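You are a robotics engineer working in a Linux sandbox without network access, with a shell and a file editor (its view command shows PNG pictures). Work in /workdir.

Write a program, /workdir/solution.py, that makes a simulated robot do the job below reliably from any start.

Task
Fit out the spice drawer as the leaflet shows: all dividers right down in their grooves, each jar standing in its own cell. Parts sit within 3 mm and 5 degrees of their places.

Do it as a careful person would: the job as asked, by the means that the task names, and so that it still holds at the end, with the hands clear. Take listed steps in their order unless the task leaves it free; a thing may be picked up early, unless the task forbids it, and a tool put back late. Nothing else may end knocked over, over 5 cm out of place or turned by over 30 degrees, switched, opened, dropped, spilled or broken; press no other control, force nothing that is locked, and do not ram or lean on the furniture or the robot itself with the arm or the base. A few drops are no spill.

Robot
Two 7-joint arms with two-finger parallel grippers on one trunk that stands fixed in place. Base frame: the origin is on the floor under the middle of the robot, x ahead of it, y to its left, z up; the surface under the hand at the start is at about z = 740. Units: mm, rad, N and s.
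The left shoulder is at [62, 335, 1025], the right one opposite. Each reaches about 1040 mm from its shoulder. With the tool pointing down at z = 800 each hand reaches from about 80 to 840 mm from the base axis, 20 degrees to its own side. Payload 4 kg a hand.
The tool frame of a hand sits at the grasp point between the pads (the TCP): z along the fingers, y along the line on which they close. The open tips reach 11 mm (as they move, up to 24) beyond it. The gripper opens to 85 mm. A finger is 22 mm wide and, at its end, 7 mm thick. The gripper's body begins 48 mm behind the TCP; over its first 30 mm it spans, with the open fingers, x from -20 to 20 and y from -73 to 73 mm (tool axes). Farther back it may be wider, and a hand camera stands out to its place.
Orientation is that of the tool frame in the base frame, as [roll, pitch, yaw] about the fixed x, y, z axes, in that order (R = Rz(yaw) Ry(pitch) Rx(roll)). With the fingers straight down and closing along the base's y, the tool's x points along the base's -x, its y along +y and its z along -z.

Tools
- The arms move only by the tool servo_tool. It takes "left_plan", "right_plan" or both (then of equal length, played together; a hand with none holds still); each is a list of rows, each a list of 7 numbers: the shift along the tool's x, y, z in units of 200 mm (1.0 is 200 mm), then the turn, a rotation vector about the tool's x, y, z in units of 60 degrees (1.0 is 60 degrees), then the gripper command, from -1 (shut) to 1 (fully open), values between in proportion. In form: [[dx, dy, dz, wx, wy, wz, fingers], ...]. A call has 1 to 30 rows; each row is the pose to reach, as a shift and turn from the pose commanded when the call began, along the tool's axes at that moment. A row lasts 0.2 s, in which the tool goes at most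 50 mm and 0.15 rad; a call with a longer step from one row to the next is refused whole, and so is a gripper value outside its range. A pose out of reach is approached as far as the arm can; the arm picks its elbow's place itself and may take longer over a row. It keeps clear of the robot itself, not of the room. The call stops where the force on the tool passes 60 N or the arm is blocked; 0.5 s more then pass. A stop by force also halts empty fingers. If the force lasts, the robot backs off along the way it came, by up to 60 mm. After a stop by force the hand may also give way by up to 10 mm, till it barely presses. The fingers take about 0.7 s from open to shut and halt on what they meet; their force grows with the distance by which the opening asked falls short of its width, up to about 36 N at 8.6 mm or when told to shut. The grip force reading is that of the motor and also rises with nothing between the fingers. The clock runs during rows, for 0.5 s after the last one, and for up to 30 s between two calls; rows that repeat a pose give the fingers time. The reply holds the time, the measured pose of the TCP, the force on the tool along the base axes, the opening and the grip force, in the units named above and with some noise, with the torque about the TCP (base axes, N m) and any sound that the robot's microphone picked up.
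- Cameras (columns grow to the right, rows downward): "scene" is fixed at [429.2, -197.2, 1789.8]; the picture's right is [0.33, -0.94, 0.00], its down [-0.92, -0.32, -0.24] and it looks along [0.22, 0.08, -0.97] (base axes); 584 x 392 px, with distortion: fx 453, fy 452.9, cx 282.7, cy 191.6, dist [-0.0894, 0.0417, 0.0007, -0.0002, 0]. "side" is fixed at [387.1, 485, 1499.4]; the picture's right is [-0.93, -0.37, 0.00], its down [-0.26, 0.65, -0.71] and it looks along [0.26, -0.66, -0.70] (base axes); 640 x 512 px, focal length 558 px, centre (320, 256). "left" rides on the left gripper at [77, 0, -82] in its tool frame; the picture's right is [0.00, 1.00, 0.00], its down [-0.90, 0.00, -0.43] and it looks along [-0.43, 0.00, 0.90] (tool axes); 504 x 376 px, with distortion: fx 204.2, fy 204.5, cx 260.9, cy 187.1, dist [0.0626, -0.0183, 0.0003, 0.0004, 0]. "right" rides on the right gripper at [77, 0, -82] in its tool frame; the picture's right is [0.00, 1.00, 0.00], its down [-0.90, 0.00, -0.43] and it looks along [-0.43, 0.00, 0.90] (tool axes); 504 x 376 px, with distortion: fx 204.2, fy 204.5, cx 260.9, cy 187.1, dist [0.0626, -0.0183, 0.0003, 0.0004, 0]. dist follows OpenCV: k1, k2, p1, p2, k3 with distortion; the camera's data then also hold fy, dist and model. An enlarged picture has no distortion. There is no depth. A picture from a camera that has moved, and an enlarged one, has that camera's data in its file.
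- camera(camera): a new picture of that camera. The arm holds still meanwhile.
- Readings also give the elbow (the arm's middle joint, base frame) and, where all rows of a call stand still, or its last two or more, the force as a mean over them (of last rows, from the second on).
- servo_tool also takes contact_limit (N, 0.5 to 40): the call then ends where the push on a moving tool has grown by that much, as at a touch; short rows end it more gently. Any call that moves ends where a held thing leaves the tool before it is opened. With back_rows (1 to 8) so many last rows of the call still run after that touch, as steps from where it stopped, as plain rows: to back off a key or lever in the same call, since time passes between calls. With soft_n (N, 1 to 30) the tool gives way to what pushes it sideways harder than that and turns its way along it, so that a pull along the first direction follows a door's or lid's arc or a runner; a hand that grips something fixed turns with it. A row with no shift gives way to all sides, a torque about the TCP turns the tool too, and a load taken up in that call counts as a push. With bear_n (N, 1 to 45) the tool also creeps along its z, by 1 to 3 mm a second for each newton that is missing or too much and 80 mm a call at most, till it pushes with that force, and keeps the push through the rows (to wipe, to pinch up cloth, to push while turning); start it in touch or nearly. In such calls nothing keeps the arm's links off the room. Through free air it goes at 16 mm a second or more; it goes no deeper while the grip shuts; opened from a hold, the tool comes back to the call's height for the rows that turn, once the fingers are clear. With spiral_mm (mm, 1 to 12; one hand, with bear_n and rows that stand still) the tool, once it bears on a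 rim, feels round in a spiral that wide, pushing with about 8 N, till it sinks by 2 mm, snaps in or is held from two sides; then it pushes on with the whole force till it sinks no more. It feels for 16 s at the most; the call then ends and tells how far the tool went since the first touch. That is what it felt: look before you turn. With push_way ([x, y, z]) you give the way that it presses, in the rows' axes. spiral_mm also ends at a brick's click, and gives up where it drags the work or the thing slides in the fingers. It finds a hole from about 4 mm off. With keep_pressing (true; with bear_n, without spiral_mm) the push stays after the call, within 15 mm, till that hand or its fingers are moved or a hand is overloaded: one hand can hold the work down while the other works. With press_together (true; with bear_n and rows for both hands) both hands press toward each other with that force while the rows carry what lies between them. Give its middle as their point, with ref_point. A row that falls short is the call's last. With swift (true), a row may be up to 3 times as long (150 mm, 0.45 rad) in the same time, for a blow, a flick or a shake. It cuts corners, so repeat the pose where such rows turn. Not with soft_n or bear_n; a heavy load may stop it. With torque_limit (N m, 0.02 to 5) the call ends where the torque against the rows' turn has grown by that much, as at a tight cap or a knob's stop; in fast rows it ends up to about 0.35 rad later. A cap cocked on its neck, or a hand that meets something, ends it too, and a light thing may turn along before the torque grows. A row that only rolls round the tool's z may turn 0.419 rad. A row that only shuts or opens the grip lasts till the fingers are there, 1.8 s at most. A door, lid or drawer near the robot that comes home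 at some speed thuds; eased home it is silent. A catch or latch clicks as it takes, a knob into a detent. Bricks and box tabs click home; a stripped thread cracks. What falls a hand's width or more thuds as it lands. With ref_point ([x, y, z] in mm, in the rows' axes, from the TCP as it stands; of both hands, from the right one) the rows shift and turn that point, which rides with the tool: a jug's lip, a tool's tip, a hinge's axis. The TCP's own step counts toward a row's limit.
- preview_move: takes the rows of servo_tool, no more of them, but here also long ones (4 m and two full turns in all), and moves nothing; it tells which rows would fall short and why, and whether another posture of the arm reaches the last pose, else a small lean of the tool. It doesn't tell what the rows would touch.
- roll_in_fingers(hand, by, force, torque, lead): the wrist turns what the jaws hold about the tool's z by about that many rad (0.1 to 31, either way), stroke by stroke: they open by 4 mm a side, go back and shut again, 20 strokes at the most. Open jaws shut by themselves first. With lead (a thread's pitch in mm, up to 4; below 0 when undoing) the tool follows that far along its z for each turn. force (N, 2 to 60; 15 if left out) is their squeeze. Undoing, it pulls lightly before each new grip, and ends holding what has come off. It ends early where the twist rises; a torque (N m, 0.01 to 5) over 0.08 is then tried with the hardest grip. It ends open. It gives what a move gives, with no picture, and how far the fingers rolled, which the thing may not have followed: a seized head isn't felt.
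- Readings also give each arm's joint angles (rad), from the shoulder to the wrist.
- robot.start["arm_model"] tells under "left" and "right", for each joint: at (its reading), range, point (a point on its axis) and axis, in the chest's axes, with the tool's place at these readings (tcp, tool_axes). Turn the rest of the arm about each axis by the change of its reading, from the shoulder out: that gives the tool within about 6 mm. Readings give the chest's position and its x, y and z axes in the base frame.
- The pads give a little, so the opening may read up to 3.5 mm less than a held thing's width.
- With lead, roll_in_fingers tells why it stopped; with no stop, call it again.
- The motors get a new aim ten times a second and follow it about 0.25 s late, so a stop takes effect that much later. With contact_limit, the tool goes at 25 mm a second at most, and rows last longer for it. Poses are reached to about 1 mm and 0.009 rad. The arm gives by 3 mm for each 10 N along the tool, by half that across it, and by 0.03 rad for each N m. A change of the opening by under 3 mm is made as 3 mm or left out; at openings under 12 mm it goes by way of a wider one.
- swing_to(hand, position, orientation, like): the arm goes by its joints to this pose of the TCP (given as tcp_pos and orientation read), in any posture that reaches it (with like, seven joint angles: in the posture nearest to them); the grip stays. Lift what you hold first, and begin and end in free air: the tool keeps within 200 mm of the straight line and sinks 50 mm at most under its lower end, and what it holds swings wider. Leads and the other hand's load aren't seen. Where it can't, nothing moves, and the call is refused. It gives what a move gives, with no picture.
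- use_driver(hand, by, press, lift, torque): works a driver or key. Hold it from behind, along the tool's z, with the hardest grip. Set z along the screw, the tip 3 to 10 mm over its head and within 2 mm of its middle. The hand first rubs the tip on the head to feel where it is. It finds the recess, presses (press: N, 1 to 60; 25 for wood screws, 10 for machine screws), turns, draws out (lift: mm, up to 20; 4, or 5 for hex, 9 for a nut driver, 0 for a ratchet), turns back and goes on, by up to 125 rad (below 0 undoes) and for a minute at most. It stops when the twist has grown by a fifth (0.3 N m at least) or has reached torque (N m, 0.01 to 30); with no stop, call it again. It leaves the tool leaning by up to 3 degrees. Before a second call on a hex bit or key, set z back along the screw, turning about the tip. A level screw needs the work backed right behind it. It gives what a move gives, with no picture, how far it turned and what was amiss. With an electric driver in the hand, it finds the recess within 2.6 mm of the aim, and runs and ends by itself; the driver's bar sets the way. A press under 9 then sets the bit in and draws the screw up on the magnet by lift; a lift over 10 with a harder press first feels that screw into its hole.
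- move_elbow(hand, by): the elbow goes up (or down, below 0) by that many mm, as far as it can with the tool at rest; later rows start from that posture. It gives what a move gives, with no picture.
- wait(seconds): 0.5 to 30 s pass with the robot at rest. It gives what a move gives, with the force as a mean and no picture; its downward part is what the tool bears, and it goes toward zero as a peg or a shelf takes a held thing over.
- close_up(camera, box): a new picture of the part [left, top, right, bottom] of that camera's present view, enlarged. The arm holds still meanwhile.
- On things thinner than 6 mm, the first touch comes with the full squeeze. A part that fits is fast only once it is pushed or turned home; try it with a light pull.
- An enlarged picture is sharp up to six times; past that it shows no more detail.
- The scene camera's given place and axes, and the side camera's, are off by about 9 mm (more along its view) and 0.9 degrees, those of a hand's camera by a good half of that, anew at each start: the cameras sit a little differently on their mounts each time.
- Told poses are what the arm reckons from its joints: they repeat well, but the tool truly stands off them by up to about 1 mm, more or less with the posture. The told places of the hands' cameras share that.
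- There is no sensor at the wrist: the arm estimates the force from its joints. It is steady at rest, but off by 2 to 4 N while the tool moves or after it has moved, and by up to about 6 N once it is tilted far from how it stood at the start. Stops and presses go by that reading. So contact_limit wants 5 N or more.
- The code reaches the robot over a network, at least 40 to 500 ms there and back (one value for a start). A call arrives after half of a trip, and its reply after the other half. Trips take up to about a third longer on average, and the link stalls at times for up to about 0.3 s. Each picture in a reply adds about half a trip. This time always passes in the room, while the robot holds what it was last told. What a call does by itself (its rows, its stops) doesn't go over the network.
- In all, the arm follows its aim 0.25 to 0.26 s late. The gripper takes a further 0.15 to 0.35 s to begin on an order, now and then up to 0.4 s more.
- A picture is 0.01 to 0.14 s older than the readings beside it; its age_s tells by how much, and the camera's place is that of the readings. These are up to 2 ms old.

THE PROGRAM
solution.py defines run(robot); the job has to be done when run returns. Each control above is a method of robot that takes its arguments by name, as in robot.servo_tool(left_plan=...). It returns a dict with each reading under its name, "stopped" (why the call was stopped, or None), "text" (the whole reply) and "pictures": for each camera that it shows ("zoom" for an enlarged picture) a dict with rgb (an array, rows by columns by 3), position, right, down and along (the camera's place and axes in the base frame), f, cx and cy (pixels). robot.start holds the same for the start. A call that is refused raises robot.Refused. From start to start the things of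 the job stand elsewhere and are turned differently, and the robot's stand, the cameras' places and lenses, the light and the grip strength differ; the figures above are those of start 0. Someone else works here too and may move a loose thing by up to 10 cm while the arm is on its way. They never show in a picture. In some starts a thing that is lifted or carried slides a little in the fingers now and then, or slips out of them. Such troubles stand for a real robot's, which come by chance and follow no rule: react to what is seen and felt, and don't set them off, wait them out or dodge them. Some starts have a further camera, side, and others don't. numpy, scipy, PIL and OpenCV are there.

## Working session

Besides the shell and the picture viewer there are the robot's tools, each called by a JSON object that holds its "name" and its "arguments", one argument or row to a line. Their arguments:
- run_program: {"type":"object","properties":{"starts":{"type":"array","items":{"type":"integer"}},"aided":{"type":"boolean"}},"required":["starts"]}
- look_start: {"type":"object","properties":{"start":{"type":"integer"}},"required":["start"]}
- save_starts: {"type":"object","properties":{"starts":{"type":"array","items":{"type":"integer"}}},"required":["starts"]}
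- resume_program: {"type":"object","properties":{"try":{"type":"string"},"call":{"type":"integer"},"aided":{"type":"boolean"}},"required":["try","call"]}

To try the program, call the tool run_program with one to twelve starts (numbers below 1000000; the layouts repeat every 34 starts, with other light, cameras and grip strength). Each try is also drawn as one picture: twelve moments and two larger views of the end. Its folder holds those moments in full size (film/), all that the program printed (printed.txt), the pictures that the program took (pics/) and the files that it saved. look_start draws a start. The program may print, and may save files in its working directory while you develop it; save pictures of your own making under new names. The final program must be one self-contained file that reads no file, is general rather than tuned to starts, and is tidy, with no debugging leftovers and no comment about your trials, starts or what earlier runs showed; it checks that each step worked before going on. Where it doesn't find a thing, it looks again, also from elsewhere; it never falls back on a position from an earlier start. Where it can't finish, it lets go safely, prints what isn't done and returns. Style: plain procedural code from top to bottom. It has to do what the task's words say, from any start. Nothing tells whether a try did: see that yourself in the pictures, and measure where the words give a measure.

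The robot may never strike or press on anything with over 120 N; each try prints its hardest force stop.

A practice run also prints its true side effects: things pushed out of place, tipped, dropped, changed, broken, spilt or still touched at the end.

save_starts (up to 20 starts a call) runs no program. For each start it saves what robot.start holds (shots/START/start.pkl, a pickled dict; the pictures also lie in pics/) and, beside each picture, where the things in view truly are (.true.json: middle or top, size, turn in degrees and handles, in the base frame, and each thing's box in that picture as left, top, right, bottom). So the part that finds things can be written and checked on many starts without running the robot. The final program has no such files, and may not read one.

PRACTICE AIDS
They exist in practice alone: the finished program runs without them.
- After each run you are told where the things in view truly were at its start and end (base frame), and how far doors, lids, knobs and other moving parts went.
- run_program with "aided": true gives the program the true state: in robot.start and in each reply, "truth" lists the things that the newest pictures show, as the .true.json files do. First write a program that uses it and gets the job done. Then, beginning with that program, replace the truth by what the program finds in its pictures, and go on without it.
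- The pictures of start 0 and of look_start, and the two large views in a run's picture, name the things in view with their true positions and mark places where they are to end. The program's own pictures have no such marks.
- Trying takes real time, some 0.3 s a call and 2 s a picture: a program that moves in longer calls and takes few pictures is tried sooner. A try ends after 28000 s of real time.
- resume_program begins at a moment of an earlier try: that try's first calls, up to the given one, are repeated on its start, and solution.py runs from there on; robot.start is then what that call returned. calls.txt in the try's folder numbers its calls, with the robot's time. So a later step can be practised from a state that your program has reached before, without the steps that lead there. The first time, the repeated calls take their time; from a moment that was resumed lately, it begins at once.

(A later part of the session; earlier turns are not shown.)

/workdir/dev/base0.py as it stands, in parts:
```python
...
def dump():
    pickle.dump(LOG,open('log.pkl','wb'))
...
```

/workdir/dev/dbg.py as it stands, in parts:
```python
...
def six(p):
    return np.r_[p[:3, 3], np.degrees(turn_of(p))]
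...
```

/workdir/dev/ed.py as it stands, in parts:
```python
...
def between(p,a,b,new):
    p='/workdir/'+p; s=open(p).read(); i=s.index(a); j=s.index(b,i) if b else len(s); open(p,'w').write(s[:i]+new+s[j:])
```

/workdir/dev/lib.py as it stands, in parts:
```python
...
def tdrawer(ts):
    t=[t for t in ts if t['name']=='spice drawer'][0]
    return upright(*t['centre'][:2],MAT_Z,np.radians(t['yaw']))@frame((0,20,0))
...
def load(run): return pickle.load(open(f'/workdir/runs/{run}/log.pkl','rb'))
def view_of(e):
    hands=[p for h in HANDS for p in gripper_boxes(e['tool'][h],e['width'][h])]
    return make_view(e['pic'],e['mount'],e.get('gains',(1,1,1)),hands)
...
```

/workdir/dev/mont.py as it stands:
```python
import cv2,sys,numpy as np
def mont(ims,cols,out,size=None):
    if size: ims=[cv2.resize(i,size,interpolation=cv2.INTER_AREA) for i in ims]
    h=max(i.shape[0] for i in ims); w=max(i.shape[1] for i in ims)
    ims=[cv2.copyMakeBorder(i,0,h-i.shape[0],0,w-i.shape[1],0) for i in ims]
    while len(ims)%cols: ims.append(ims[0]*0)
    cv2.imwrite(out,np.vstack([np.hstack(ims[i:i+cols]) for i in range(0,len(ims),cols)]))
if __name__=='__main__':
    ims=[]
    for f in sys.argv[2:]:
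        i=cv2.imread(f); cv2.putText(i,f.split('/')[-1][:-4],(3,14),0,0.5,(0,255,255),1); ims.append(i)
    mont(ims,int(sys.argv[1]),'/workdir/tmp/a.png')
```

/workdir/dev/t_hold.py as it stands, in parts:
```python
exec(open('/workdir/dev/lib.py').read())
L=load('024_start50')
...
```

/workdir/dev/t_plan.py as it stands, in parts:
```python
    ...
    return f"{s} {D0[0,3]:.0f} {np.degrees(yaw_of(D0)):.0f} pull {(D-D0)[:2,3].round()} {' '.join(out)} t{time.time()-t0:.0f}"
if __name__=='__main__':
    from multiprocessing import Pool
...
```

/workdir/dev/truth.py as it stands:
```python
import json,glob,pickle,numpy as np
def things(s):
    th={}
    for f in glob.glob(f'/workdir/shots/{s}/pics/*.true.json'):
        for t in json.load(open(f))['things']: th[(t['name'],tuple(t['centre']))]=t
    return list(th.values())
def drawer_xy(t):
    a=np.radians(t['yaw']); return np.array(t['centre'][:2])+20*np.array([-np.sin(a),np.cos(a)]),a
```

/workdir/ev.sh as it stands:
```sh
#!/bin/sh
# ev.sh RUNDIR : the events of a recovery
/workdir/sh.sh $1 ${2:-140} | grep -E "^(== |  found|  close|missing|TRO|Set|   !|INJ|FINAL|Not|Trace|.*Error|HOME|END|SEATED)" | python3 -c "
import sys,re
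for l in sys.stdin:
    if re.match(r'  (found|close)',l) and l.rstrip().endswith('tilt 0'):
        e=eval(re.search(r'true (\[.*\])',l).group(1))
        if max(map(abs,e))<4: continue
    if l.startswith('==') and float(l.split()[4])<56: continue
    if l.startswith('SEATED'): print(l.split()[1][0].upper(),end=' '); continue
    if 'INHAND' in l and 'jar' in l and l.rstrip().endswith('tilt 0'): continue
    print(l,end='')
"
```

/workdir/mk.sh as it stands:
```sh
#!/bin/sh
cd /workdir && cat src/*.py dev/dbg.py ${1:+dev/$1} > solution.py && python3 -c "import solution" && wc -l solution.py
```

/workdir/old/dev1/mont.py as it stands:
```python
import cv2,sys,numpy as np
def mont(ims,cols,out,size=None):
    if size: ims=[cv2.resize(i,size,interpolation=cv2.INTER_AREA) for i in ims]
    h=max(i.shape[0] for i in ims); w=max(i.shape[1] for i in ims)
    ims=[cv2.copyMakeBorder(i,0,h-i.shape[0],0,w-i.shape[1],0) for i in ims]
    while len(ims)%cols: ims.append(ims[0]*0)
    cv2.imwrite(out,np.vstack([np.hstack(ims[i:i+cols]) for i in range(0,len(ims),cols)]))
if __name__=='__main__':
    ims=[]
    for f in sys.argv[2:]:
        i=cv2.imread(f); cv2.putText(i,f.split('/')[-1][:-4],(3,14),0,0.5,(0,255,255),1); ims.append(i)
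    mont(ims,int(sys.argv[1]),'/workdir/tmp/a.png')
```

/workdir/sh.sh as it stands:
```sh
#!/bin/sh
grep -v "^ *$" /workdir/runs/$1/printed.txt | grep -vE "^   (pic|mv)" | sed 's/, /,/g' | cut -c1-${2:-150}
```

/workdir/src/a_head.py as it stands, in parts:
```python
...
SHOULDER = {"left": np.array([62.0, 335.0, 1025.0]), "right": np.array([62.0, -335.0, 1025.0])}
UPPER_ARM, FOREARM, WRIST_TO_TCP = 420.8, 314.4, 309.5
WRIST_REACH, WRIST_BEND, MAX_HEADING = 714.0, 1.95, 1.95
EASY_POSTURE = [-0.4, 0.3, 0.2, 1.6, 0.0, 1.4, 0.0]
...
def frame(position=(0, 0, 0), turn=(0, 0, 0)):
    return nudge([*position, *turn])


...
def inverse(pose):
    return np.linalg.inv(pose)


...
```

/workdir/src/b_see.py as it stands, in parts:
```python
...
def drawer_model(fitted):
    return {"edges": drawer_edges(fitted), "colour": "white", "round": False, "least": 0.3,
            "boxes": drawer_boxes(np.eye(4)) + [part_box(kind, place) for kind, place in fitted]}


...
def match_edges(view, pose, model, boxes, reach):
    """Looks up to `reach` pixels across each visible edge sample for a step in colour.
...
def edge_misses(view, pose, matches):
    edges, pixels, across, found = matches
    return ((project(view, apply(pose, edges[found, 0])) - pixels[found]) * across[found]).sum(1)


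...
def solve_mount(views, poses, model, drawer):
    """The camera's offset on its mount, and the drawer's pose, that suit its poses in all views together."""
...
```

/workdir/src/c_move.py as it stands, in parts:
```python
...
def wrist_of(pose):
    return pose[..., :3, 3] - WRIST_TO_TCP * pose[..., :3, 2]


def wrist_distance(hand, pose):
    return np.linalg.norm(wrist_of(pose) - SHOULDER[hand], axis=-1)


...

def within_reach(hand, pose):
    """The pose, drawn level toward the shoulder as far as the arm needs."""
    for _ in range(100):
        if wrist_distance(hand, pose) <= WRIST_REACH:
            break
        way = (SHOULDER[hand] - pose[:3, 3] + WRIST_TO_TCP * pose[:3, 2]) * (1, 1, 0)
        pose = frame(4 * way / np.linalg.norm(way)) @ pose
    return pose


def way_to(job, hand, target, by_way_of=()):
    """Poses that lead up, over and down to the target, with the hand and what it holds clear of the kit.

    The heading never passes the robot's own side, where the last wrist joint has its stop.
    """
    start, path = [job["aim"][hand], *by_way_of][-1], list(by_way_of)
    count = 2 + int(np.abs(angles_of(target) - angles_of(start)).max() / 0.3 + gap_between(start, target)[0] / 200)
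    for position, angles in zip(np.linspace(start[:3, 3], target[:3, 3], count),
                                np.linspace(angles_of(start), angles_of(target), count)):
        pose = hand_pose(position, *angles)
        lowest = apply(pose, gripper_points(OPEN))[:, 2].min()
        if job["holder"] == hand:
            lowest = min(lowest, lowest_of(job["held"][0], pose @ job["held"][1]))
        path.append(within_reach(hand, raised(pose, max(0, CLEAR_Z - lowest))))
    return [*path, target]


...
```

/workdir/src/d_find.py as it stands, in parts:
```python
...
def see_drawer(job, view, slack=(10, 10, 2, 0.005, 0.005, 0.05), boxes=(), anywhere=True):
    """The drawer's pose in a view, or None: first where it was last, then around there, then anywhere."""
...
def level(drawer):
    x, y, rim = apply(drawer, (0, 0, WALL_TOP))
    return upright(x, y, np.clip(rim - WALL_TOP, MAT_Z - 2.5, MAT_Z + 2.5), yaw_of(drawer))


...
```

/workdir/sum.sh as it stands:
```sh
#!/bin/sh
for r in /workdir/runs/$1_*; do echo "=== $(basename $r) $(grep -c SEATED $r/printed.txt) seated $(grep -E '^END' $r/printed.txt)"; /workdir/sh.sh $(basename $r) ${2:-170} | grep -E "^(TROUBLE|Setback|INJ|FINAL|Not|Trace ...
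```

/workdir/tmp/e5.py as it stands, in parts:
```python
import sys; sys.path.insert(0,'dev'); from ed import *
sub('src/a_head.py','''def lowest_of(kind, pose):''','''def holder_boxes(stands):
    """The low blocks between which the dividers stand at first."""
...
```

{"name": "resume_program", "arguments": {
  "try": "025_start59",
  "call": 370,
  "aided": true
}}

```text
start 59: the program ran to its end; ended at 3525 s after 525 calls; force stops 0; side effects: none; picture: runs/029_start59/film.png
truly, at the start (base frame, mm): spice drawer middle [543.0, -99.0, 800.0], turned 172.0 degrees; long divider middle [576.0, 104.0, 782.0], turned 1.0 degrees; long divider middle [576.0, 147.0, 782.0], turned 1.0 degrees; long divider middle [576.0, 190.0, 782.0], turned 1.0 degrees; short divider middle [580.0, -296.0, 782.0], turned 1.0 degrees; short divider middle [580.0, -339.0, 782.0], turned 1.0 degrees; short divider middle [581.0, -382.0, 782.0], turned 1.0 degrees; short divider middle [581.0, -425.0, 782.0], turned 1.0 degrees; chili jar middle [689.0, 257.0, 799.0], turned -109.0 degrees; mustard jar middle [613.0, 257.0, 799.0], turned -97.0 degrees; parsley jar middle [537.0, 256.0, 799.0], turned -85.0 degrees; pepper jar middle [461.0, 255.0, 799.0], turned -73.0 degrees; spice drawer kit board middle [578.0, -96.0, 754.0], turned -89.0 degrees
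truly, at the end (base frame, mm): spice drawer middle [580.0, -115.0, 800.0], turned 171.0 degrees; long divider middle [569.0, -188.0, 794.0], turned -9.0 degrees; long divider middle [597.0, -72.0, 806.0], turned -2.0 degrees; long divider middle [611.0, -96.0, 804.0], turned -13.0 degrees; short divider middle [580.0, -296.0, 782.0], turned 1.0 degrees; short divider middle [651.0, -142.0, 845.0], turned 87.0 degrees; short divider middle [603.0, -140.0, 834.0], turned 81.0 degrees; short divider middle [581.0, -425.0, 782.0], turned 1.0 degrees; chili jar middle [689.0, 257.0, 799.0], turned -109.0 degrees; mustard jar middle [613.0, 257.0, 799.0], turned -97.0 degrees; parsley jar middle [537.0, 256.0, 799.0], turned -85.0 degrees; pepper jar middle [461.0, 255.0, 799.0], turned -73.0 degrees
```

```bash
cd /workdir && ./ev.sh 029_start59
```

```text
HOME [578.0,-96.0,754.0]
  found long [515.7,-48.6,803.8,-91.4,-9.4,-14.3] 0.82 true [0.3,-1.4,0.5] tilt 92
  found short [566.9,-156.8,869.7,13.6,-16.3,84.7] 0.81 true [1.2,-0.9,1.4] tilt 20
Setback: the left hand did not get through its move (the arm fell short).
TROUBLE 1210.2 survey
  found short [565.5,-155.6,871.5,13.8,-16.3,85.2] 0.86 true [-0.5,-2.4,0.0] tilt 20
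  found long [513.5,-48.0,805.8,-91.6,-9.6,-13.6] 0.81 true [1.7,1.1,0.0] tilt 92
Setback: the left hand did not get through its move (the arm fell short).
TROUBLE 1484.2 survey
  found short [567.5,-157.4,869.7,13.9,-16.9,84.9] 0.87 true [1.4,-0.2,1.2] tilt 20
  found long [516.5,-48.7,803.8,-91.4,-9.2,-13.9] 0.9 true [-0.6,-1.6,0.6] tilt 92
  found short [516.0,-149.0,862.5,8.3,-9.9,81.3] 0.85 true [-0.6,-2.1,-1.0] tilt 12
Setback: the left hand did not get through its move (the arm fell short).
TROUBLE 1822.9 survey
  found long [515.9,-48.2,804.2,-90.8,-9.2,-14.2] 0.79 true [0.1,-1.4,0.1] tilt 92
Setback: the right hand did not get through its move (the arm fell short).
TROUBLE 2469.5 survey
  found long [516.0,-48.6,803.7,-91.4,-9.2,-14.0] 0.8 true [0.0,-1.6,0.5] tilt 92
Setback: the left hand did not get through its move (the arm fell short).
TROUBLE 2906.8 survey
  found short [516.0,-149.8,861.4,8.3,-9.9,81.3] 0.85 true [0.5,-2.0,-0.1] tilt 12
  found long [515.5,-48.1,803.9,-92.0,-9.5,-14.7] 0.82 true [0.5,-0.9,0.0] tilt 92
Setback: the right hand did not get through its move (the arm fell short).
TROUBLE 3486.9 survey
   !CHANGED spice drawer [580.0,-115.0,800.0] yaw 171.0 tilt 0 [754.0,846.0] from [496.0,-120.0,800.0]
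   !CHANGED long divider [568.0,-188.0,794.0] yaw -9.0 tilt 0 [766.0,822.0] from [485.0,-193.0,794.0]
   !CHANGED long divider [597.0,-72.0,806.0] yaw -2.0 tilt 92 [767.0,844.0] from [527.0,-100.0,804.0]
   !CHANGED long divider [611.0,-96.0,804.0] yaw -13.0 tilt 91 [766.0,842.0] from [597.0,-72.0,806.0]
   !CHANGED short divider [651.0,-142.0,845.0] yaw 87.0 tilt 19 [783.0,907.0] from [569.0,-147.0,845.0]
   !CHANGED short divider [603.0,-140.0,834.0] yaw 81.0 tilt 12 [784.0,884.0] from [569.0,-147.0,845.0]
Setback: no hand can slide the drawer.
TROUBLE 3519.5 survey
Not done: long divider,long divider,short divider,short divider,short divider,short divider,chili jar,mustard jar,parsley jar,pepper jar
FINAL BAD 11 l0.6 l19.2/t92 l31.2/t91 s159.3 s51.6/t19 s40.0/t12 s287.2 c489.0(58.5,-485.4) m480.3(79.6,-473.5) p471.6(100.5,-460.6) p464.1(
END 3524.5
```

```bash
cd /workdir && grep -B7 "^Setback: the .* fell short" runs/029_start59/printed.txt | grep -v "^ *$" | cut -c1-260 | sed 's/, /,/g' | head -24
```

```text
  found long [515.7,-48.6,803.8,-91.4,-9.4,-14.3] 0.82 true [0.3,-1.4,0.5] tilt 92
  found short [566.9,-156.8,869.7,13.6,-16.3,84.7] 0.81 true [1.2,-0.9,1.4] tilt 20
     not long [412.2,209.5,802.8,-3.5,-2.2,-89.4] 0.66 true [286.2,99.1,14.5] tilt 92
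   mv l 1197.9 [345.6,207.3,946.9] hlc [-41,35,0] err [27.7,-71.6,15.4] [109,-96,-146] F [-0.9,1.0,-0.4] w 85.2 q [-1.4,0.5,-1.9,2.5,1.0,0.3,-0.5]   {'left hand out of reach,approached as far as the arm can': 'row 14 (row 14: joint 4 at its en
   mv l 1199.5 [346.5,207.1,1020.4] hlc [-41,34,0] err [0.9,-0.2,0.4] [0,-2,0] F [0.7,2.0,-1.3] w 85.2 q [-1.5,0.7,-2.2,2.3,0.8,0.7,-0.4]   
   mv l 1205.7 [400.0,619.9,1050.7] hlc [17,6,0] err [0.0,-0.1,0.7] [-2,1,0] F [0.7,-0.3,-0.8] w 85.2 q [-0.8,0.3,-0.1,1.5,-0.0,1.2,0.4] swing  
   mv l 1210.2 [324.4,304.7,940.0] hlc [-46,37,0] err [6.5,25.8,8.5] [53,-49,-74] F [-0.2,-0.3,0.1] w 85.2 q [-0.8,0.0,-0.1,2.5,-1.0,0.8,2.3]   {'left hand out of reach,approached as far as the arm can': 'row 13 (row 13: joint 4 at its end (1 
Setback: the left hand did not get through its move (the arm fell short).
--
   mv l 1438.7 [669.3,48.3,972.3] hlc [16,14,0] err [3.5,1.3,-0.0] [3,3,-6] F [0.6,-0.2,-0.9] w 85.2 q [0.9,1.0,1.1,0.9,-0.7,1.4,-0.4]   
   pic 43 left survey
     not long [778.8,-67.7,795.2,20.8,-20.1,-78.7] 0.68 true [-8.8,-222.8,149.8] tilt 91
   mv l 1473.7 [389.9,218.1,943.6] hlc [-23,34,0] err [95.3,-57.7,9.0] [140,-108,-185] F [1.0,-0.1,-1.4] w 85.2 q [1.1,-0.1,0.8,2.5,0.1,0.1,0.0]   {'left hand out of reach,approached as far as the arm can': 'row 15 (row 15: joint 4 at its end 
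   mv l 1475.4 [390.3,218.4,1019.5] hlc [-23,34,0] err [0.4,0.3,-0.5] [0,-2,2] F [0.2,0.2,-0.7] w 85.2 q [0.9,-0.3,0.5,2.3,0.3,0.5,-0.2]   
   mv l 1480.5 [400.0,620.3,1049.8] hlc [17,6,0] err [0.0,0.3,-0.2] [-3,1,-4] F [0.4,-0.1,0.0] w 85.2 q [-0.8,0.3,-0.1,1.5,-0.0,1.2,0.4] swing  
   mv l 1484.2 [317.1,351.6,959.5] hlc [-24,32,0] err [22.5,75.8,24.9] [118,-137,-166] F [0.0,-0.2,-0.6] w 85.2 q [-1.2,-0.2,-0.4,2.5,-0.9,0.8,1.8]   {'left hand out of reach,approached as far as the arm can': 'row 13 (row 13: joint 4 at its e
Setback: the left hand did not get through its move (the arm fell short).
--
     not long [737.8,-89.5,809.3,-2.8,-3.0,90.2] 0.62 true [-9.7,210.8,36.3] tilt 91
   mv l 1810.0 [413.0,598.8,925.2] hlc [-64,40,0] err [-0.6,-0.6,0.2] [-2,1,-2] F [0.4,1.1,-0.4] w 85.2 q [-0.7,0.7,0.5,1.5,-0.8,1.6,2.6]   
   pic 66 left survey
   mv l 1813.2 [383.8,469.4,925.4] hlc [-6,40,0] err [23.0,98.8,0.4] [-503,1,599] F [0.0,0.4,0.8] w 85.2 q [-0.7,0.1,0.2,2.5,-1.5,0.6,2.4]   {'left hand out of reach,approached as far as the arm can': 'row 11 (row 11: joint 4 at its end (1 is 
   mv l 1815.0 [383.7,469.4,1020.1] hlc [-6,40,0] err [-0.1,0.0,0.1] [0,0,0] F [-0.2,-0.2,-0.3] w 85.2 q [-0.8,-0.1,0.1,2.3,-0.9,0.7,1.6]   
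   mv l 1819.2 [400.0,620.1,1050.1] hlc [17,6,0] err [0.0,0.1,0.1] [0,2,-4] F [0.1,-0.3,-0.4] w 85.2 q [-0.8,0.3,-0.1,1.5,-0.0,1.2,0.4] swing  
```

```bash
cd /workdir && cat > tmp/e6.py <<'EOF'
import sys; sys.path.insert(0,'dev'); from ed import *
sub('src/a_head.py','WRIST_REACH, WRIST_BEND, MAX_HEADING = 714.0, 1.95, 1.95','WRIST_NEAREST, WRIST_REACH, WRIST_BEND, MAX_HEADING = 285.0, 714.0, 1.95, 1.95')
between('src/c_move.py','def within_reach','def way_to','''def within_reach(hand, pose):
    """The pose, moved level toward the shoulder or away from it as far as the arm needs."""
    for _ in range(100):
        span = wrist_distance(hand, pose)
        if WRIST_NEAREST <= span <= WRIST_REACH:
            break
        way = (wrist_of(pose) - SHOULDER[hand]) * (1, 1, 0)
        pose = frame((4 if span < WRIST_NEAREST else -4) * way / np.linalg.norm(way)) @ pose
    return pose


''')
EOF
python3 tmp/e6.py; cat > dev/inj.py <<'EOF'

INJECT = {"long": 0.5, "short": 0.4}
SALT = 2
MAX_SETBACKS = 4
EOF
./mk.sh inj.py
```

```text
1858 solution.py
```

{"name": "run_program", "arguments": {
  "starts": [67,68,70,71,72,73],
  "aided": true
}}

```text
start 67: the program ran to its end; ended at 2842 s after 709 calls; force stops 0; side effects: none; picture: runs/030_start67/film.png
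truly, at the start (base frame, mm): spice drawer middle [688.0, -66.0, 800.0], turned -173.0 degrees; long divider middle [692.0, 130.0, 782.0], turned 3.0 degrees; long divider middle [690.0, 173.0, 782.0], turned 3.0 degrees; long divider middle [688.0, 216.0, 782.0], turned 3.0 degrees; short divider middle [713.0, -269.0, 782.0], turned 3.0 degrees; short divider middle [715.0, -312.0, 782.0], turned 3.0 degrees; short divider middle [717.0, -355.0, 782.0], turned 3.0 degrees; short divider middle [719.0, -398.0, 782.0], turned 3.0 degrees; chili jar middle [798.0, 288.0, 799.0], turned -107.0 degrees; mustard jar middle [722.0, 284.0, 799.0], turned -95.0 degrees; parsley jar middle [646.0, 280.0, 799.0], turned -83.0 degrees; pepper jar middle [570.0, 276.0, 799.0], turned -71.0 degrees; spice drawer kit board middle [702.0, -70.0, 754.0], turned -87.0 degrees
truly, at the end (base frame, mm): spice drawer middle [692.0, -73.0, 800.0], turned -175.0 degrees; long divider middle [694.0, -93.0, 794.0], turned 5.0 degrees; long divider middle [698.0, -147.0, 794.0], turned 5.0 degrees; long divider middle [689.0, -39.0, 794.0], turned 5.0 degrees; short divider middle [713.0, -269.0, 782.0], turned 3.0 degrees; short divider middle [775.0, -85.0, 832.0], turned 95.0 degrees; short divider middle [717.0, -356.0, 782.0], turned 3.0 degrees; short divider middle [719.0, -398.0, 782.0], turned 3.0 degrees; chili jar middle [798.0, 288.0, 799.0], turned -107.0 degrees; mustard jar middle [722.0, 284.0, 799.0], turned -95.0 degrees; parsley jar middle [646.0, 280.0, 799.0], turned -83.0 degrees; pepper jar middle [570.0, 276.0, 799.0], turned -71.0 degrees

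start 68: the program ran to its end; ended at 1516 s after 472 calls; force stops 0; side effects: none; picture: runs/030_start68/film.png
truly, at the start (base frame, mm): spice drawer middle [608.0, -152.0, 800.0], turned -2.0 degrees; long divider middle [638.0, 37.0, 782.0], turned 3.0 degrees; long divider middle [636.0, 80.0, 782.0], turned 3.0 degrees; long divider middle [634.0, 123.0, 782.0], turned 3.0 degrees; short divider middle [658.0, -363.0, 782.0], turned 3.0 degrees; short divider middle [660.0, -406.0, 782.0], turned 3.0 degrees; short divider middle [662.0, -449.0, 782.0], turned 3.0 degrees; short divider middle [664.0, -492.0, 782.0], turned 3.0 degrees; chili jar middle [745.0, 194.0, 799.0], turned -107.0 degrees; mustard jar middle [669.0, 190.0, 799.0], turned -95.0 degrees; parsley jar middle [593.0, 187.0, 799.0], turned -83.0 degrees; pepper jar middle [505.0, 165.0, 799.0], turned 113.0 degrees
truly, at the end (base frame, mm): spice drawer middle [608.0, -152.0, 800.0], turned -2.0 degrees; long divider middle [608.0, -131.0, 794.0], turned -2.0 degrees; long divider middle [610.0, -77.0, 794.0], turned -2.0 degrees; long divider middle [607.0, -185.0, 794.0], turned -2.0 degrees; short divider middle [527.0, -129.0, 794.0], turned 88.0 degrees; short divider middle [660.0, -406.0, 782.0], turned 3.0 degrees; short divider middle [582.0, -130.0, 794.0], turned 88.0 degrees; short divider middle [635.0, -132.0, 794.0], turned 88.0 degrees; chili jar middle [745.0, 194.0, 799.0], turned -107.0 degrees; mustard jar middle [669.0, 190.0, 799.0], turned -95.0 degrees; parsley jar middle [593.0, 187.0, 799.0], turned -83.0 degrees; pepper jar middle [505.0, 165.0, 799.0], turned 113.0 degrees

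start 70: the program ran to its end; ended at 1593 s after 659 calls; force stops 0; side effects: none; picture: runs/030_start70/film.png
truly, at the start (base frame, mm): spice drawer middle [670.0, -91.0, 800.0], turned -79.0 degrees; long divider middle [638.0, 112.0, 782.0], turned -1.0 degrees; long divider middle [639.0, 155.0, 782.0], turned -1.0 degrees; long divider middle [640.0, 198.0, 782.0], turned -1.0 degrees; short divider middle [632.0, -288.0, 782.0], turned -1.0 degrees; short divider middle [631.0, -331.0, 782.0], turned -1.0 degrees; short divider middle [631.0, -374.0, 782.0], turned -1.0 degrees; short divider middle [630.0, -417.0, 782.0], turned -1.0 degrees; chili jar middle [755.0, 262.0, 799.0], turned -111.0 degrees; mustard jar middle [679.0, 263.0, 799.0], turned -99.0 degrees; parsley jar middle [603.0, 264.0, 799.0], turned -87.0 degrees; pepper jar middle [519.0, 245.0, 799.0], turned -8.0 degrees; spice drawer kit board middle [635.0, -88.0, 754.0], turned -91.0 degrees
truly, at the end (base frame, mm): spice drawer middle [653.0, -96.0, 800.0], turned -79.0 degrees; long divider middle [619.0, -102.0, 794.0], turned -79.0 degrees; long divider middle [672.0, -92.0, 794.0], turned 101.0 degrees; long divider middle [725.0, -82.0, 794.0], turned 101.0 degrees; short divider middle [687.0, -171.0, 794.0], turned 11.0 degrees; short divider middle [667.0, -66.0, 794.0], turned 11.0 degrees; short divider middle [657.0, -13.0, 794.0], turned 11.0 degrees; short divider middle [677.0, -118.0, 794.0], turned 11.0 degrees; chili jar middle [731.0, 30.0, 811.0], turned -112.0 degrees; mustard jar middle [742.0, -22.0, 811.0], turned -162.0 degrees; parsley jar middle [751.0, -76.0, 811.0], turned -137.0 degrees; pepper jar middle [761.0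, -130.0, 811.0], turned -30.0 degrees

start 71: the program ran to its end; ended at 980 s after 462 calls; force stops 0; side effects: none; picture: runs/030_start71/film.png
truly, at the start (base frame, mm): spice drawer middle [692.0, 30.0, 800.0], turned 174.0 degrees; long divider middle [743.0, 234.0, 782.0], turned -2.0 degrees; long divider middle [744.0, 277.0, 782.0], turned -2.0 degrees; long divider middle [746.0, 320.0, 782.0], turned -2.0 degrees; short divider middle [729.0, -165.0, 782.0], turned -2.0 degrees; short divider middle [727.0, -208.0, 782.0], turned -2.0 degrees; short divider middle [726.0, -251.0, 782.0], turned -2.0 degrees; short divider middle [724.0, -294.0, 782.0], turned -2.0 degrees; chili jar middle [862.0, 382.0, 799.0], turned -112.0 degrees; mustard jar middle [786.0, 385.0, 799.0], turned -100.0 degrees; parsley jar middle [710.0, 388.0, 799.0], turned -88.0 degrees; pepper jar middle [634.0, 390.0, 799.0], turned -76.0 degrees; spice drawer kit board middle [736.0, 35.0, 754.0], turned -92.0 degrees
truly, at the end (base frame, mm): spice drawer middle [695.0, 26.0, 800.0], turned 173.0 degrees; long divider middle [692.0, 6.0, 794.0], turned -7.0 degrees; long divider middle [685.0, -47.0, 794.0], turned -7.0 degrees; long divider middle [699.0, 60.0, 794.0], turned -7.0 degrees; short divider middle [612.0, 17.0, 794.0], turned 83.0 degrees; short divider middle [665.0, 10.0, 794.0], turned 83.0 degrees; short divider middle [719.0, 3.0, 794.0], turned 83.0 degrees; short divider middle [772.0, -4.0, 794.0], turned 83.0 degrees; chili jar middle [788.0, -88.0, 811.0], turned -138.0 degrees; mustard jar middle [735.0, -81.0, 811.0], turned -109.0 degrees; parsley jar middle [681.0, -74.0, 811.0], turned -80.0 degrees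; pepper jar middle [627.0, -67.0, 811.0], turned -85.0 degrees

start 72: the program ran to its end; ended at 912 s after 272 calls; force stops 0; side effects: none; picture: runs/030_start72/film.png
truly, at the start (base frame, mm): spice drawer middle [708.0, -153.0, 800.0], turned 96.0 degrees; long divider middle [738.0, 30.0, 782.0], turned 3.0 degrees; long divider middle [736.0, 73.0, 782.0], turned 3.0 degrees; long divider middle [734.0, 116.0, 782.0], turned 3.0 degrees; short divider middle [759.0, -370.0, 782.0], turned 3.0 degrees; short divider middle [762.0, -412.0, 782.0], turned 3.0 degrees; short divider middle [764.0, -455.0, 782.0], turned 3.0 degrees; short divider middle [766.0, -498.0, 782.0], turned 3.0 degrees; chili jar middle [844.0, 188.0, 799.0], turned -107.0 degrees; mustard jar middle [753.0, 200.0, 799.0], turned -89.0 degrees; parsley jar middle [692.0, 180.0, 799.0], turned -83.0 degrees; pepper jar middle [617.0, 176.0, 799.0], turned -71.0 degrees
truly, at the end (base frame, mm): spice drawer middle [690.0, -158.0, 800.0], turned 94.0 degrees; long divider middle [703.0, 17.0, 820.0], turned -33.0 degrees; long divider middle [617.0, -165.0, 794.0], turned -85.0 degrees; long divider middle [734.0, 119.0, 782.0], turned 3.0 degrees; short divider middle [759.0, -370.0, 782.0], turned 3.0 degrees; short divider middle [762.0, -412.0, 782.0], turned 3.0 degrees; short divider middle [764.0, -455.0, 782.0], turned 3.0 degrees; short divider middle [766.0, -498.0, 782.0], turned 3.0 degrees; chili jar middle [844.0, 188.0, 799.0], turned -107.0 degrees; mustard jar middle [753.0, 200.0, 799.0], turned -89.0 degrees; parsley jar middle [692.0, 180.0, 799.0], turned -83.0 degrees; pepper jar middle [616.0, 176.0, 799.0], turned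 -71.0 degrees

start 73: the program ran to its end; ended at 2195 s after 807 calls; force stops 0; side effects: none; picture: runs/030_start73/film.png
truly, at the start (base frame, mm): spice drawer middle [538.0, -30.0, 800.0], turned -93.0 degrees; long divider middle [582.0, 171.0, 782.0], turned 3.0 degrees; long divider middle [580.0, 214.0, 782.0], turned 3.0 degrees; long divider middle [577.0, 257.0, 782.0], turned 3.0 degrees; short divider middle [605.0, -229.0, 782.0], turned 3.0 degrees; short divider middle [608.0, -272.0, 782.0], turned 3.0 degrees; short divider middle [610.0, -314.0, 782.0], turned 3.0 degrees; short divider middle [613.0, -357.0, 782.0], turned 3.0 degrees; chili jar middle [687.0, 329.0, 799.0], turned -107.0 degrees; mustard jar middle [611.0, 325.0, 799.0], turned -95.0 degrees; parsley jar middle [535.0, 320.0, 799.0], turned -83.0 degrees; pepper jar middle [464.0, 296.0, 799.0], turned 138.0 degrees; spice drawer kit board middle [594.0, -29.0, 754.0], turned -87.0 degrees; spice drawer leaflet middle [921.0, -83.0, 873.0], turned -89.0 degrees
truly, at the end (base frame, mm): spice drawer middle [538.0, -30.0, 800.0], turned -93.0 degrees; long divider middle [558.0, -31.0, 794.0], turned -93.0 degrees; long divider middle [612.0, -33.0, 794.0], turned -93.0 degrees; long divider middle [504.0, -28.0, 794.0], turned -93.0 degrees; short divider middle [556.0, -58.0, 794.0], turned -3.0 degrees; short divider middle [559.0, -4.0, 794.0], turned -3.0 degrees; short divider middle [561.0, 50.0, 794.0], turned -3.0 degrees; short divider middle [554.0, -112.0, 794.0], turned -3.0 degrees; chili jar middle [643.0, 73.0, 811.0], turned -106.0 degrees; mustard jar middle [640.0, 18.0, 811.0], turned -166.0 degrees; parsley jar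 middle [639.0, -36.0, 811.0], turned -144.0 degrees; pepper jar middle [637.0, -90.0, 811.0], turned 71.0 degrees
```

```bash
cd /workdir; ./sum.sh 030 130
```

```text
=== 030_start67 3 seated END 2841.5
INJECTED long 13 at [ 628. -143.  933.]
Setback: injected drop.
TROUBLE 236.8 held long
== long right cost 122.03 tips [0.0,20.0,-28.0] hlc [3.0,0.0,-0.0] MEET [627.0,-90.0,954.0,-14.0,-14.0,45.0] [580.0,-68.0,978.0,-0
INJECTED long 4 at [681. 103. 928.]
Setback: injected drop.
TROUBLE 523.2 held long
INJECTED long 5 at [615. 157. 927.]
Setback: injected drop.
TROUBLE 757.2 held long
== long left cost 151.98 tips [54.0,-9.0,-26.0] hlc [7.0,1.0,-0.0] MEET [650.0,-99.0,941.0,16.0,-12.0,-50.0] [603.0,-133.0,955.0,0
INJECTED short 15 at [ 684. -108.  934.]
Setback: injected drop.
TROUBLE 1008.3 held short
Setback: the fingers have missed the part.
TROUBLE 1321.5 pick short
Setback: the right hand did not get through its move (stopped in row 5 (right hand): the force on the tool changed by as much as w
TROUBLE 2034.8 held short
Setback: the right hand did not get through its move (stopped in row 5 (right hand): the force on the tool changed by as much as w
TROUBLE 2790.3 held short
Not done: short divider,short divider,short divider,short divider,chili jar,mustard jar,parsley jar,pepper jar
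FINAL BAD 11 l0.3 l0.5 l0.2 s178.9 s38.0/t10 s265.7 s307.4 c452.5(-29.1,-451.4) m454.3(-7.0,-454.1) p457.1(15.1,-456.7) p461.0(37.
=== 030_start68 6 seated END 1515.6
INJECTED long 10 at [608. -78. 934.]
Setback: injected drop.
TROUBLE 301.4 held long
INJECTED long 2 at [580. 121. 902.]
Setback: injected drop.
TROUBLE 590.7 held long
Setback: the short part is not where it was.
TROUBLE 770.7 pick short
Setback: no short part can be taken to its place.
TROUBLE 1221.1 after short
Setback: the short part is not where it was.
TROUBLE 1318.4 pick short
Setback: the short part is not where it was.
TROUBLE 1414.4 pick short
Setback: the short part is not where it was.
TROUBLE 1505.5 pick short
Not done: short divider,chili jar,mustard jar,parsley jar,pepper jar
FINAL BAD 11 l0.5 l0.4 l0.5 s0.7 s273.8 s0.6 s0.4 c341.2(233.1,248.8) m263.6(103.3,242.2) p238.3(-26.5,236.5) p270.2(-167.7,211.5)
=== 030_start70 11 seated END 1592.3
INJECTED long 12 at [695.  34. 932.]
Setback: injected drop.
TROUBLE 167.3 held long
== long right cost 168.8 tips [-0.0,-20.0,-28.0] hlc [-53.0,-15.0,9.0] MEET [590.0,-87.0,934.0,111.0,-6.0,-45.0] [578.0,-31.0,938.
INJECTED long 14 at [685. -64. 934.]
Setback: injected drop.
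TROUBLE 442.0 held long
INJECTED long 1 at [637. 113. 874.]
Setback: injected drop.
TROUBLE 730.0 held long
INJECTED short 0 at [ 601. -330.  854.]
Setback: injected drop.
TROUBLE 1106.3 held short
FINAL OK 11 l0.4 l0.2 l0.3 s0.8 s0.5 s0.6 s0.6 c0.6(-0.6,0.0) m1.7(-1.4,0.9) p0.9(-0.7,-0.5) p1.0(0.2,-1.0)
=== 030_start71 11 seated END 979.2
INJECTED long 2 at [742. 278. 905.]
Setback: injected drop.
TROUBLE 204.4 held long
INJECTED long 3 at [740. 234. 926.]
Setback: injected drop.
TROUBLE 372.9 held long
FINAL OK 11 l0.3 l0.6 l0.3 s0.9 s0.5 s0.1 s0.6 c1.6(1.3,0.9) m0.9(0.8,0.4) p1.2(1.2,0.0) p1.7(1.7,-0.3)
=== 030_start72 1 seated END 911.3
INJECTED long 10 at [676. -55. 934.]
Setback: injected drop.
TROUBLE 231.5 held long
== long left cost 164.28 tips [-0.0,-4.0,-28.0] hlc [-49.0,22.0,13.0] MEET [670.0,-170.0,991.0,-3.0,-1.0,-48.0] [712.0,-221.0,969.
INJECTED long 7 at [679. -15. 926.]
Setback: injected drop.
TROUBLE 562.0 held long
Setback: the other hand does not see the drawer where it should be.
TROUBLE 661.8 survey
Setback: the other hand does not see the drawer where it should be.
TROUBLE 756.9 survey
Setback: the other hand does not see the drawer where it should be.
TROUBLE 860.8 survey
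Not done: long divider,long divider,short divider,short divider,short divider,short divider,chili jar,mustard jar,parsley jar,pepp
FINAL BAD 11 l175.8/t81 l1.9 l275.0/t9 s154.5 s192.5 s232.4 s273.3 c522.9(442.4,-278.5) m448.4(406.7,-188.5) p360.1(337.0,-126.3) 
=== 030_start73 11 seated END 2194.8
Setback: the left hand did not get through its move (stopped in row 19 (left hand): the held thing left the tool; the commanded po
TROUBLE 193.5 held long
INJECTED long 3 at [580. 170. 928.]
Setback: injected drop.
TROUBLE 446.0 held long
== long left cost 152.58 tips [-14.0,8.0,-28.0] hlc [-7.0,-13.0,-1.0] MEET [557.0,-19.0,942.0,-111.0,-3.0,47.0] [540.0,-84.0,953.0
INJECTED long 15 at [527.  24. 927.]
Setback: injected drop.
TROUBLE 745.7 held long
== long right cost 146.03 tips [27.0,8.0,-28.0] hlc [-63.0,-15.0,2.0] MEET [585.0,-53.0,940.0,-15.0,-15.0,49.0] [538.0,-11.0,950.0
INJECTED short 1 at [ 638. -357.  899.]
Setback: injected drop.
TROUBLE 1057.5 held short
INJECTED short 7 at [590. -88. 934.]
Setback: injected drop.
TROUBLE 1267.8 held short
Setback: the part does not go home.
TROUBLE 1656.4 held short
== short right cost 138.54 tips [27.0,11.0,-28.0] hlc [-2.0,3.0,1.0] MEET [584.0,-43.0,942.0,-10.0,-11.0,46.0] [535.0,-12.0,962.0,
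FINAL OK 11 l0.0 l0.9 l0.2 s0.6 s0.4 s1.2 s0.3 c1.6(-0.3,-1.5) m1.8(0.7,-1.7) p0.7(0.7,0.2) p1.3(0.8,1.0)
```

```bash
cd /workdir && grep -vE "^ *$|^   mv" runs/030_start68/printed.txt | sed 's/, /,/g' | cut -c1-130 | awk '/TROUBLE 590/{f=1} f' | grep -E "short|pic.*pick|TROU|missing" | grep -vE "held|misfit" | head -60
```

```text
     not short [466.0,185.5,811.7,-1.8,-1.3,89.8] 0.56 true [-547.6,-192.9,-11.2] tilt 0
  found short [653.7,-360.0,810.3,-0.3,0.3,3.9] 0.8 true [4.2,-3.2,-0.3] tilt 0
  found short [667.2,-488.1,812.5,-1.6,0.2,3.9] 0.79 true [-3.3,-2.8,-2.6] tilt 0
  found short [660.2,-402.7,811.2,1.7,0.2,3.9] 0.78 true [-0.3,-4.2,-1.1] tilt 0
  found short [663.0,-445.5,811.7,0.4,0.3,3.9] 0.76 true [-1.1,-3.7,-1.7] tilt 0
missing []
   pic 71 left pick long
   pic 72 left pick long
   pic 73 left pick long
== short right cost 33.15 tips [31.0,0.0,-30.0] hlc [4.0,15.0,-0.0]
   pic 82 right pick short
   pic 83 right pick short
  close short [653.2,-357.4,809.5,-0.2,0.3,3.9] 0.24 true [4.6,-5.8,0.5] tilt 0
Setback: the short part is not where it was.
TROUBLE 770.7 pick short
     not short [468.8,92.7,809.2,-1.9,1.5,93.2] 0.62 true [-464.1,-163.7,-16.9] tilt 0
  found short [665.9,-488.2,809.8,-1.5,0.6,3.8] 0.78 true [-1.9,-3.0,0.1] tilt 0
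     not short [662.2,-445.1,809.5,0.1,0.5,4.0] 0.75 true [-0.3,-3.9,0.5] tilt 0
     not short [584.9,-246.9,845.6,85.7,-0.3,-0.8] 0.53 true [74.8,-71.7,138.1] tilt 0
     not short [436.3,341.3,739.5,81.1,81.4,60.3] 0.58 true [-704.4,100.4,229.8] tilt 0
     not short [662.4,-445.1,809.6,0.2,0.6,3.9] 0.74 true [-0.4,-4.0,0.4] tilt 0
     not short [662.2,-445.1,809.5,0.1,0.5,4.0] 0.74 true [-0.3,-3.9,0.5] tilt 0
  found short [653.8,-360.1,808.5,-0.3,0.1,4.0] 0.79 true [4.1,-3.0,1.5] tilt 0
  found short [662.1,-446.2,809.4,0.8,0.3,4.1] 0.78 true [-0.2,-3.2,0.7] tilt 0
     not short [657.0,-403.2,808.8,-0.7,0.3,4.1] 0.73 true [2.9,-2.6,1.2] tilt 0
     not short [379.9,133.9,743.1,-70.3,-69.6,68.6] 0.57 true [-494.6,-33.5,-254.7] tilt 0
     not short [661.2,-404.6,810.6,0.0,0.1,4.0] 0.73 true [-1.2,-1.3,-0.6] tilt 0
missing ['short']
== short right cost 33.14 tips [31.0,0.0,-30.0] hlc [4.0,15.0,-0.0]
   pic 106 right pick short
  close short [654.8,-363.2,810.9,-0.3,0.2,3.9] 1.0 true [3.4,0.2,-0.9] tilt 0
   pic 107 right pick short
  close short [654.8,-363.2,811.2,-0.3,0.2,3.9] 0.98 true [3.3,0.1,-1.2] tilt 0
   pic 114 right after short
   pic 115 left after short
SEATED short 1128.8 true [2.0,-1.8,0.4] tilt 0
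== short right cost 34.85 tips [31.0,0.0,-30.0] hlc [4.0,15.0,1.0]
   pic 116 right pick short
  close short [661.4,-448.8,812.4,0.8,0.4,3.9] 0.95 true [0.7,-0.7,-2.3] tilt 0
   pic 117 right pick short
  close short [659.2,-448.8,812.4,0.8,0.4,3.9] 1.0 true [2.9,-0.8,-2.4] tilt 0
   pic 124 right after short
   pic 125 left after short
SEATED short 1172.7 true [1.5,-3.0,-0.1] tilt 0
== short right cost 36.47 tips [31.0,0.0,-30.0] hlc [4.0,14.0,-2.0]
   pic 126 right pick short
  close short [666.3,-490.8,814.0,-1.5,0.7,3.9] 1.0 true [-1.9,-0.2,-4.0] tilt 0
   pic 127 right pick short
  close short [666.0,-491.2,814.2,-1.5,0.7,3.9] 0.98 true [-1.7,0.1,-4.2] tilt 0
   !INHAND short divider [-1.4,-1.4,-5.0] tilt 2
   !INHAND short divider [-2.5,-1.5,-4.7] tilt 2
   !INHAND short divider [-3.5,-1.5,-4.7] tilt 2
   !INHAND short divider [-3.5,-1.5,-4.7] tilt 2
   !INHAND short divider [-5.0,-1.1,-1.6] tilt 1
   !INHAND short divider [-4.6,-1.8,-2.0] tilt 1
   !INHAND short divider [-4.6,-1.8,-2.0] tilt 1
   !INHAND short divider [-4.6,-1.8,-2.0] tilt 1
   pic 134 right after short
   pic 135 left after short
SEATED short 1221.1 true [-0.1,-2.2,0.3] tilt 0
```

```bash
cd /workdir && grep -vE "^ *$|^   mv" runs/030_start68/printed.txt | sed 's/, /,/g' | cut -c1-150 | head -52; for r in runs/024_* runs/030_*; do grep -h "^mount" $r/printed.txt | sed 's/, /,/g' | awk -v r=$(basename $r) '{printf "%s %s %s %s | ", (NR==1?r:""), substr($2,1,1), $3, $5} END {print ""}'; done
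```

```text
   pic 0 scene find
  drawer 0.87 vs last  vs true [-5.7,-9.4,-15.4,-0.3,-0.5,1.1]
   pic 1 left calib
  drawer 0.97 vs last [3.1,11.6,5.8,0.4,0.1,-1.2] vs true [-3.6,2.7,3.3,0.4,0.1,-0.0]
   pic 2 left calib
  drawer 0.98 vs last [-0.0,-3.3,1.1,-0.0,0.3,-0.1] vs true [-3.5,-1.2,3.6,-0.0,0.3,-0.2]
   pic 3 left calib
  drawer 0.99 vs last [1.8,3.7,1.3,0.3,0.1,0.0] vs true [-1.2,2.5,3.8,0.3,0.1,-0.2]
   pic 4 left calib
  drawer 0.99 vs last [3.3,0.5,1.1,0.0,-0.3,0.1] vs true [2.3,2.6,3.6,0.0,-0.3,-0.1]
   pic 5 left calib
  drawer 0.99 vs last [-2.6,2.5,-0.2,0.3,-0.4,0.2] vs true [-0.6,5.0,2.3,0.3,-0.4,0.1]
mount left [0.46,-2.94,3.93,0.05,0.4,-0.19] [608.3,-131.65,753.14,-0.0,0.03,-1.85] 0.32
gains [1.06,1.0,0.96]
   pic 6 right calib
  drawer 0.97 vs last [-2.9,0.6,10.9,-0.1,0.3,0.3] vs true [-3.3,1.0,10.1,-0.1,0.3,0.5]
   pic 7 right calib
  drawer 0.97 vs last [2.4,-3.9,7.7,-0.2,0.1,0.0] vs true [-0.5,-2.8,10.2,-0.2,0.1,0.5]
   pic 8 right calib
  drawer 1.0 vs last [1.4,4.8,6.3,-0.3,0.4,0.0] vs true [0.9,2.2,8.8,-0.3,0.4,0.5]
   pic 9 right calib
  drawer 0.99 vs last [-6.0,-0.9,6.5,-0.5,0.4,0.1] vs true [-4.6,1.6,9.0,-0.5,0.4,0.6]
   pic 10 right calib
  drawer 0.98 vs last [-2.5,-3.5,5.3,-0.3,0.4,0.0] vs true [-6.5,-1.4,7.8,-0.3,0.4,0.6]
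mount right [1.23,0.38,10.59,0.17,0.21,-0.94] [605.91,-131.86,753.05,-0.3,0.18,-0.51] 0.92
gains [0.99,1.0,1.02]
   pic 11 left survey
   pic 12 left survey
   pic 13 left survey
  found mustard [669.5,190.2,842.7,0.0,0.7,2.1] 1.05 true [0.0,-0.2,1.3] tilt 0
  found parsley [593.2,186.8,843.0,-0.0,0.6,0.1] 1.04 true [0.3,0.2,1.0] tilt 0
  found chili [745.8,193.4,842.6,0.4,0.8,3.4] 0.99 true [-0.1,0.4,1.3] tilt 0
  found pepper [504.8,165.0,843.4,-0.6,0.1,0.1] 0.93 true [0.3,0.4,0.6] tilt 0
  found long [637.7,36.5,809.9,-0.3,0.0,2.6] 0.91 true [0.3,0.6,0.1] tilt 0
  found long [636.0,79.4,809.5,0.3,0.2,2.5] 0.9 true [0.1,0.5,0.5] tilt 0
  found long [634.1,122.5,809.7,0.0,0.1,2.5] 0.87 true [0.0,0.5,0.3] tilt 0
     not short [470.5,98.0,811.7,1.2,0.7,92.4] 0.61 true [-468.5,-168.9,4.9] tilt 0
   pic 14 right survey
   pic 15 right survey
   pic 16 right survey
  found short [653.5,-359.5,808.1,-0.1,0.3,4.0] 0.83 true [4.3,-3.8,1.9] tilt 0
  found short [665.0,-488.2,810.5,2.5,0.6,3.7] 0.79 true [-1.0,-4.9,-0.3] tilt 0
  found short [656.8,-402.6,808.7,0.6,0.3,4.0] 0.77 true [3.1,-3.9,1.4] tilt 0
     not short [661.1,-445.6,809.8,0.8,0.1,4.0] 0.73 true [0.7,-3.8,0.3] tilt 0
   pic 17 left survey
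  drawer 0.97 vs last [2.0,-0.4,0.4,0.0,0.0,-1.3] vs true [-0.6,0.1,-0.6,0.0,0.0,0.2]
   pic 18 right survey
  drawer 0.91 vs last [-5.2,2.8,0.7,-0.1,-0.2,1.3] vs true [-5.7,2.9,0.0,-0.1,-0.2,1.5]
  misfit short [-0.0,1.02,2.53,-0.0,-2.34,0.1] 0.2 true [-231.2,-138.8,-4.5] tilt 0
  misfit short [-0.0,-0.18,-3.36,-0.0,1.96,-0.01] 0.18 true [-228.0,-84.0,-15.8] tilt 0
  misfit short [-0.0,0.28,0.16,0.01,0.88,0.05] 0.16 true [-228.8,-30.3,-15.1] tilt 0
  misfit short [-0.0,-0.21,0.01,-0.01,-0.15,-0.13] 0.38 true [-229.6,23.5,-10.8] tilt 0
024_start50 l [-3.12,-1.67,2.42,-0.14,-0.2,0.08] 0.46 |  r [-0.23,6.84,-7.21,-0.08,0.24,-0.36] 0.44 | 
024_start51 l [2.51,3.1,7.25,-0.02,0.08,0.96] 0.37 |  r [-2.09,0.23,3.11,-0.33,0.03,-0.26] 0.43 | 
024_start52 l [0.56,-4.77,9.02,0.1,0.4,0.0] 0.34 |  r [-0.0,2.62,7.95,0.09,-0.57,-0.3] 0.41 | 
024_start54 l [-1.55,-1.92,-10.34,0.41,-0.41,-0.18] 0.34 |  r [-4.57,5.85,-6.0,-0.1,0.01,-0.0] 0.39 | 
024_start55 l [-0.59,-5.26,-2.66,-0.85,-0.69,-0.15] 0.3 |  r [1.79,4.34,-5.11,-0.5,0.15,-0.03] 0.38 | 
024_start57 l [1.73,-7.38,0.5,-0.02,-0.18,0.08] 0.33 |  r [-1.7,-0.19,4.31,0.22,0.03,0.14] 0.47 | 
024_start62 l [-0.65,1.63,0.18,-0.29,-0.14,-0.02] 0.34 |  r [-4.82,-1.35,1.85,-0.43,0.05,0.2] 0.82 | 
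024_start69 l [-2.65,2.16,-0.09,0.08,0.11,0.17] 0.33 |  r [0.78,-0.44,-6.0,-0.34,0.1,-0.34] 0.61 | 
030_start67 l [-7.78,-0.03,-3.75,-0.38,-0.34,0.02] 0.3 |  r [-1.57,3.37,-0.92,-0.35,-0.12,0.46] 0.34 | 
030_start68 l [0.46,-2.94,3.93,0.05,0.4,-0.19] 0.32 |  r [1.23,0.38,10.59,0.17,0.21,-0.94] 0.92 | 
030_start70 l [0.67,-0.04,2.06,0.79,-0.54,-0.69] 0.36 |  r [2.22,-0.2,-2.27,-0.19,-0.49,-0.55] 0.47 | 
030_start71 l [0.66,-0.64,1.08,0.24,-0.34,-0.03] 0.25 |  r [4.9,0.25,2.5,0.55,-0.04,0.17] 0.27 | 
030_start72 l [3.97,-9.27,7.83,-0.27,0.03,0.45] 0.71 |  r [-0.81,-0.08,8.88,0.41,-0.29,0.63] 0.47 | 
030_start73 l [-2.53,-1.25,5.29,0.47,0.05,-0.09] 0.31 |  r [3.19,-0.02,-1.28,-0.49,-0.34,-0.0] 0.22 | 
```

```bash
cd /workdir && cat > dev/t_cal.py <<'EOF'
import sys
exec(open('/workdir/dev/lib.py').read())
def calset(run,hand):
    f=f'/workdir/tmp/cal_{run}_{hand}.pkl'
    import os
    if not os.path.exists(f):
        L=load(run); es=[e for e in L if e['tag']=='calib' and e['camera']==hand][:5]; pickle.dump(es,open(f,'wb'))
    es=pickle.load(open(f,'rb')); views=[];poses=[]
    for e in es:
        v=view_of(e); job=dict(drawer=e['drawer'],fitted=[])
        p=see_drawer(job,v,(15,15,18,0.012,0.012,0.05)); views.append(v); poses.append(p)
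    return views,poses,tdrawer(es[0]['truth'])
def dbg_drawer(*a): pass
if __name__=='__main__':
  for run,hand in (('030_start68','right'),('024_start62','right'),('030_start72','left'),('024_start69','right'),('030_start73','right')):
    views,poses,T=calset(run,hand); model=drawer_model([])
    m,d,miss=solve_mount(views,poses,model,level(poses[-1]))
    print(run,hand,six(m),six(inverse(T)@d),miss)
    for v,p in zip(views,poses):
        mt=match_edges(v,p,model,(),2); a=edge_misses(v,p,mt); b=edge_misses({**v,'pose':v['told']@m},d,mt)
        print('    ',len(a),np.percentile(abs(a),85).round(2),np.percentile(abs(b),85).round(2),end='')
    print()
EOF
OMP_NUM_THREADS=1 python3 dev/t_cal.py
```

```text
030_start68 right [ 1.23  0.38 10.59  0.17  0.21 -0.94] [-2.79  0.05 -0.95 -0.3   0.18  1.49] 0.917897409753856
     488 0.35 1.04     486 0.31 1.06     379 0.28 0.41     478 0.25 0.53     467 0.33 1.16
024_start62 right [-4.82 -1.35  1.85 -0.43  0.05  0.2 ] [-2.56 -1.64 -1.31  0.07  0.34  0.01] 0.8215176149126315
     570 0.38 0.79     447 0.71 0.91     447 0.3 0.48     441 0.33 0.77     452 0.3 0.91
030_start72 left [ 3.97 -9.27  7.83 -0.27  0.03  0.45] [ 0.16 -0.86 -1.43  0.12 -0.04 -0.45] 0.7100306181146031
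     406 0.3 1.01     246 0.66 6.08     294 0.27 0.45     373 0.29 0.45     416 0.29 0.63
024_start69 right [ 0.78 -0.44 -6.   -0.34  0.1  -0.34] [-0.59  0.26  1.39  0.07  0.27  0.09] 0.609559223487457
     514 0.36 0.66     436 0.33 0.51     433 0.31 0.33     421 0.26 0.41     448 0.32 0.87
030_start73 right [ 3.19 -0.02 -1.28 -0.49 -0.34 -0.  ] [ 0.87  0.79 -0.4   0.02 -0.03  0.26] 0.21907385999467022
     525 0.23 0.25     433 0.21 0.23     466 0.18 0.21     448 0.17 0.2     455 0.19 0.2
```

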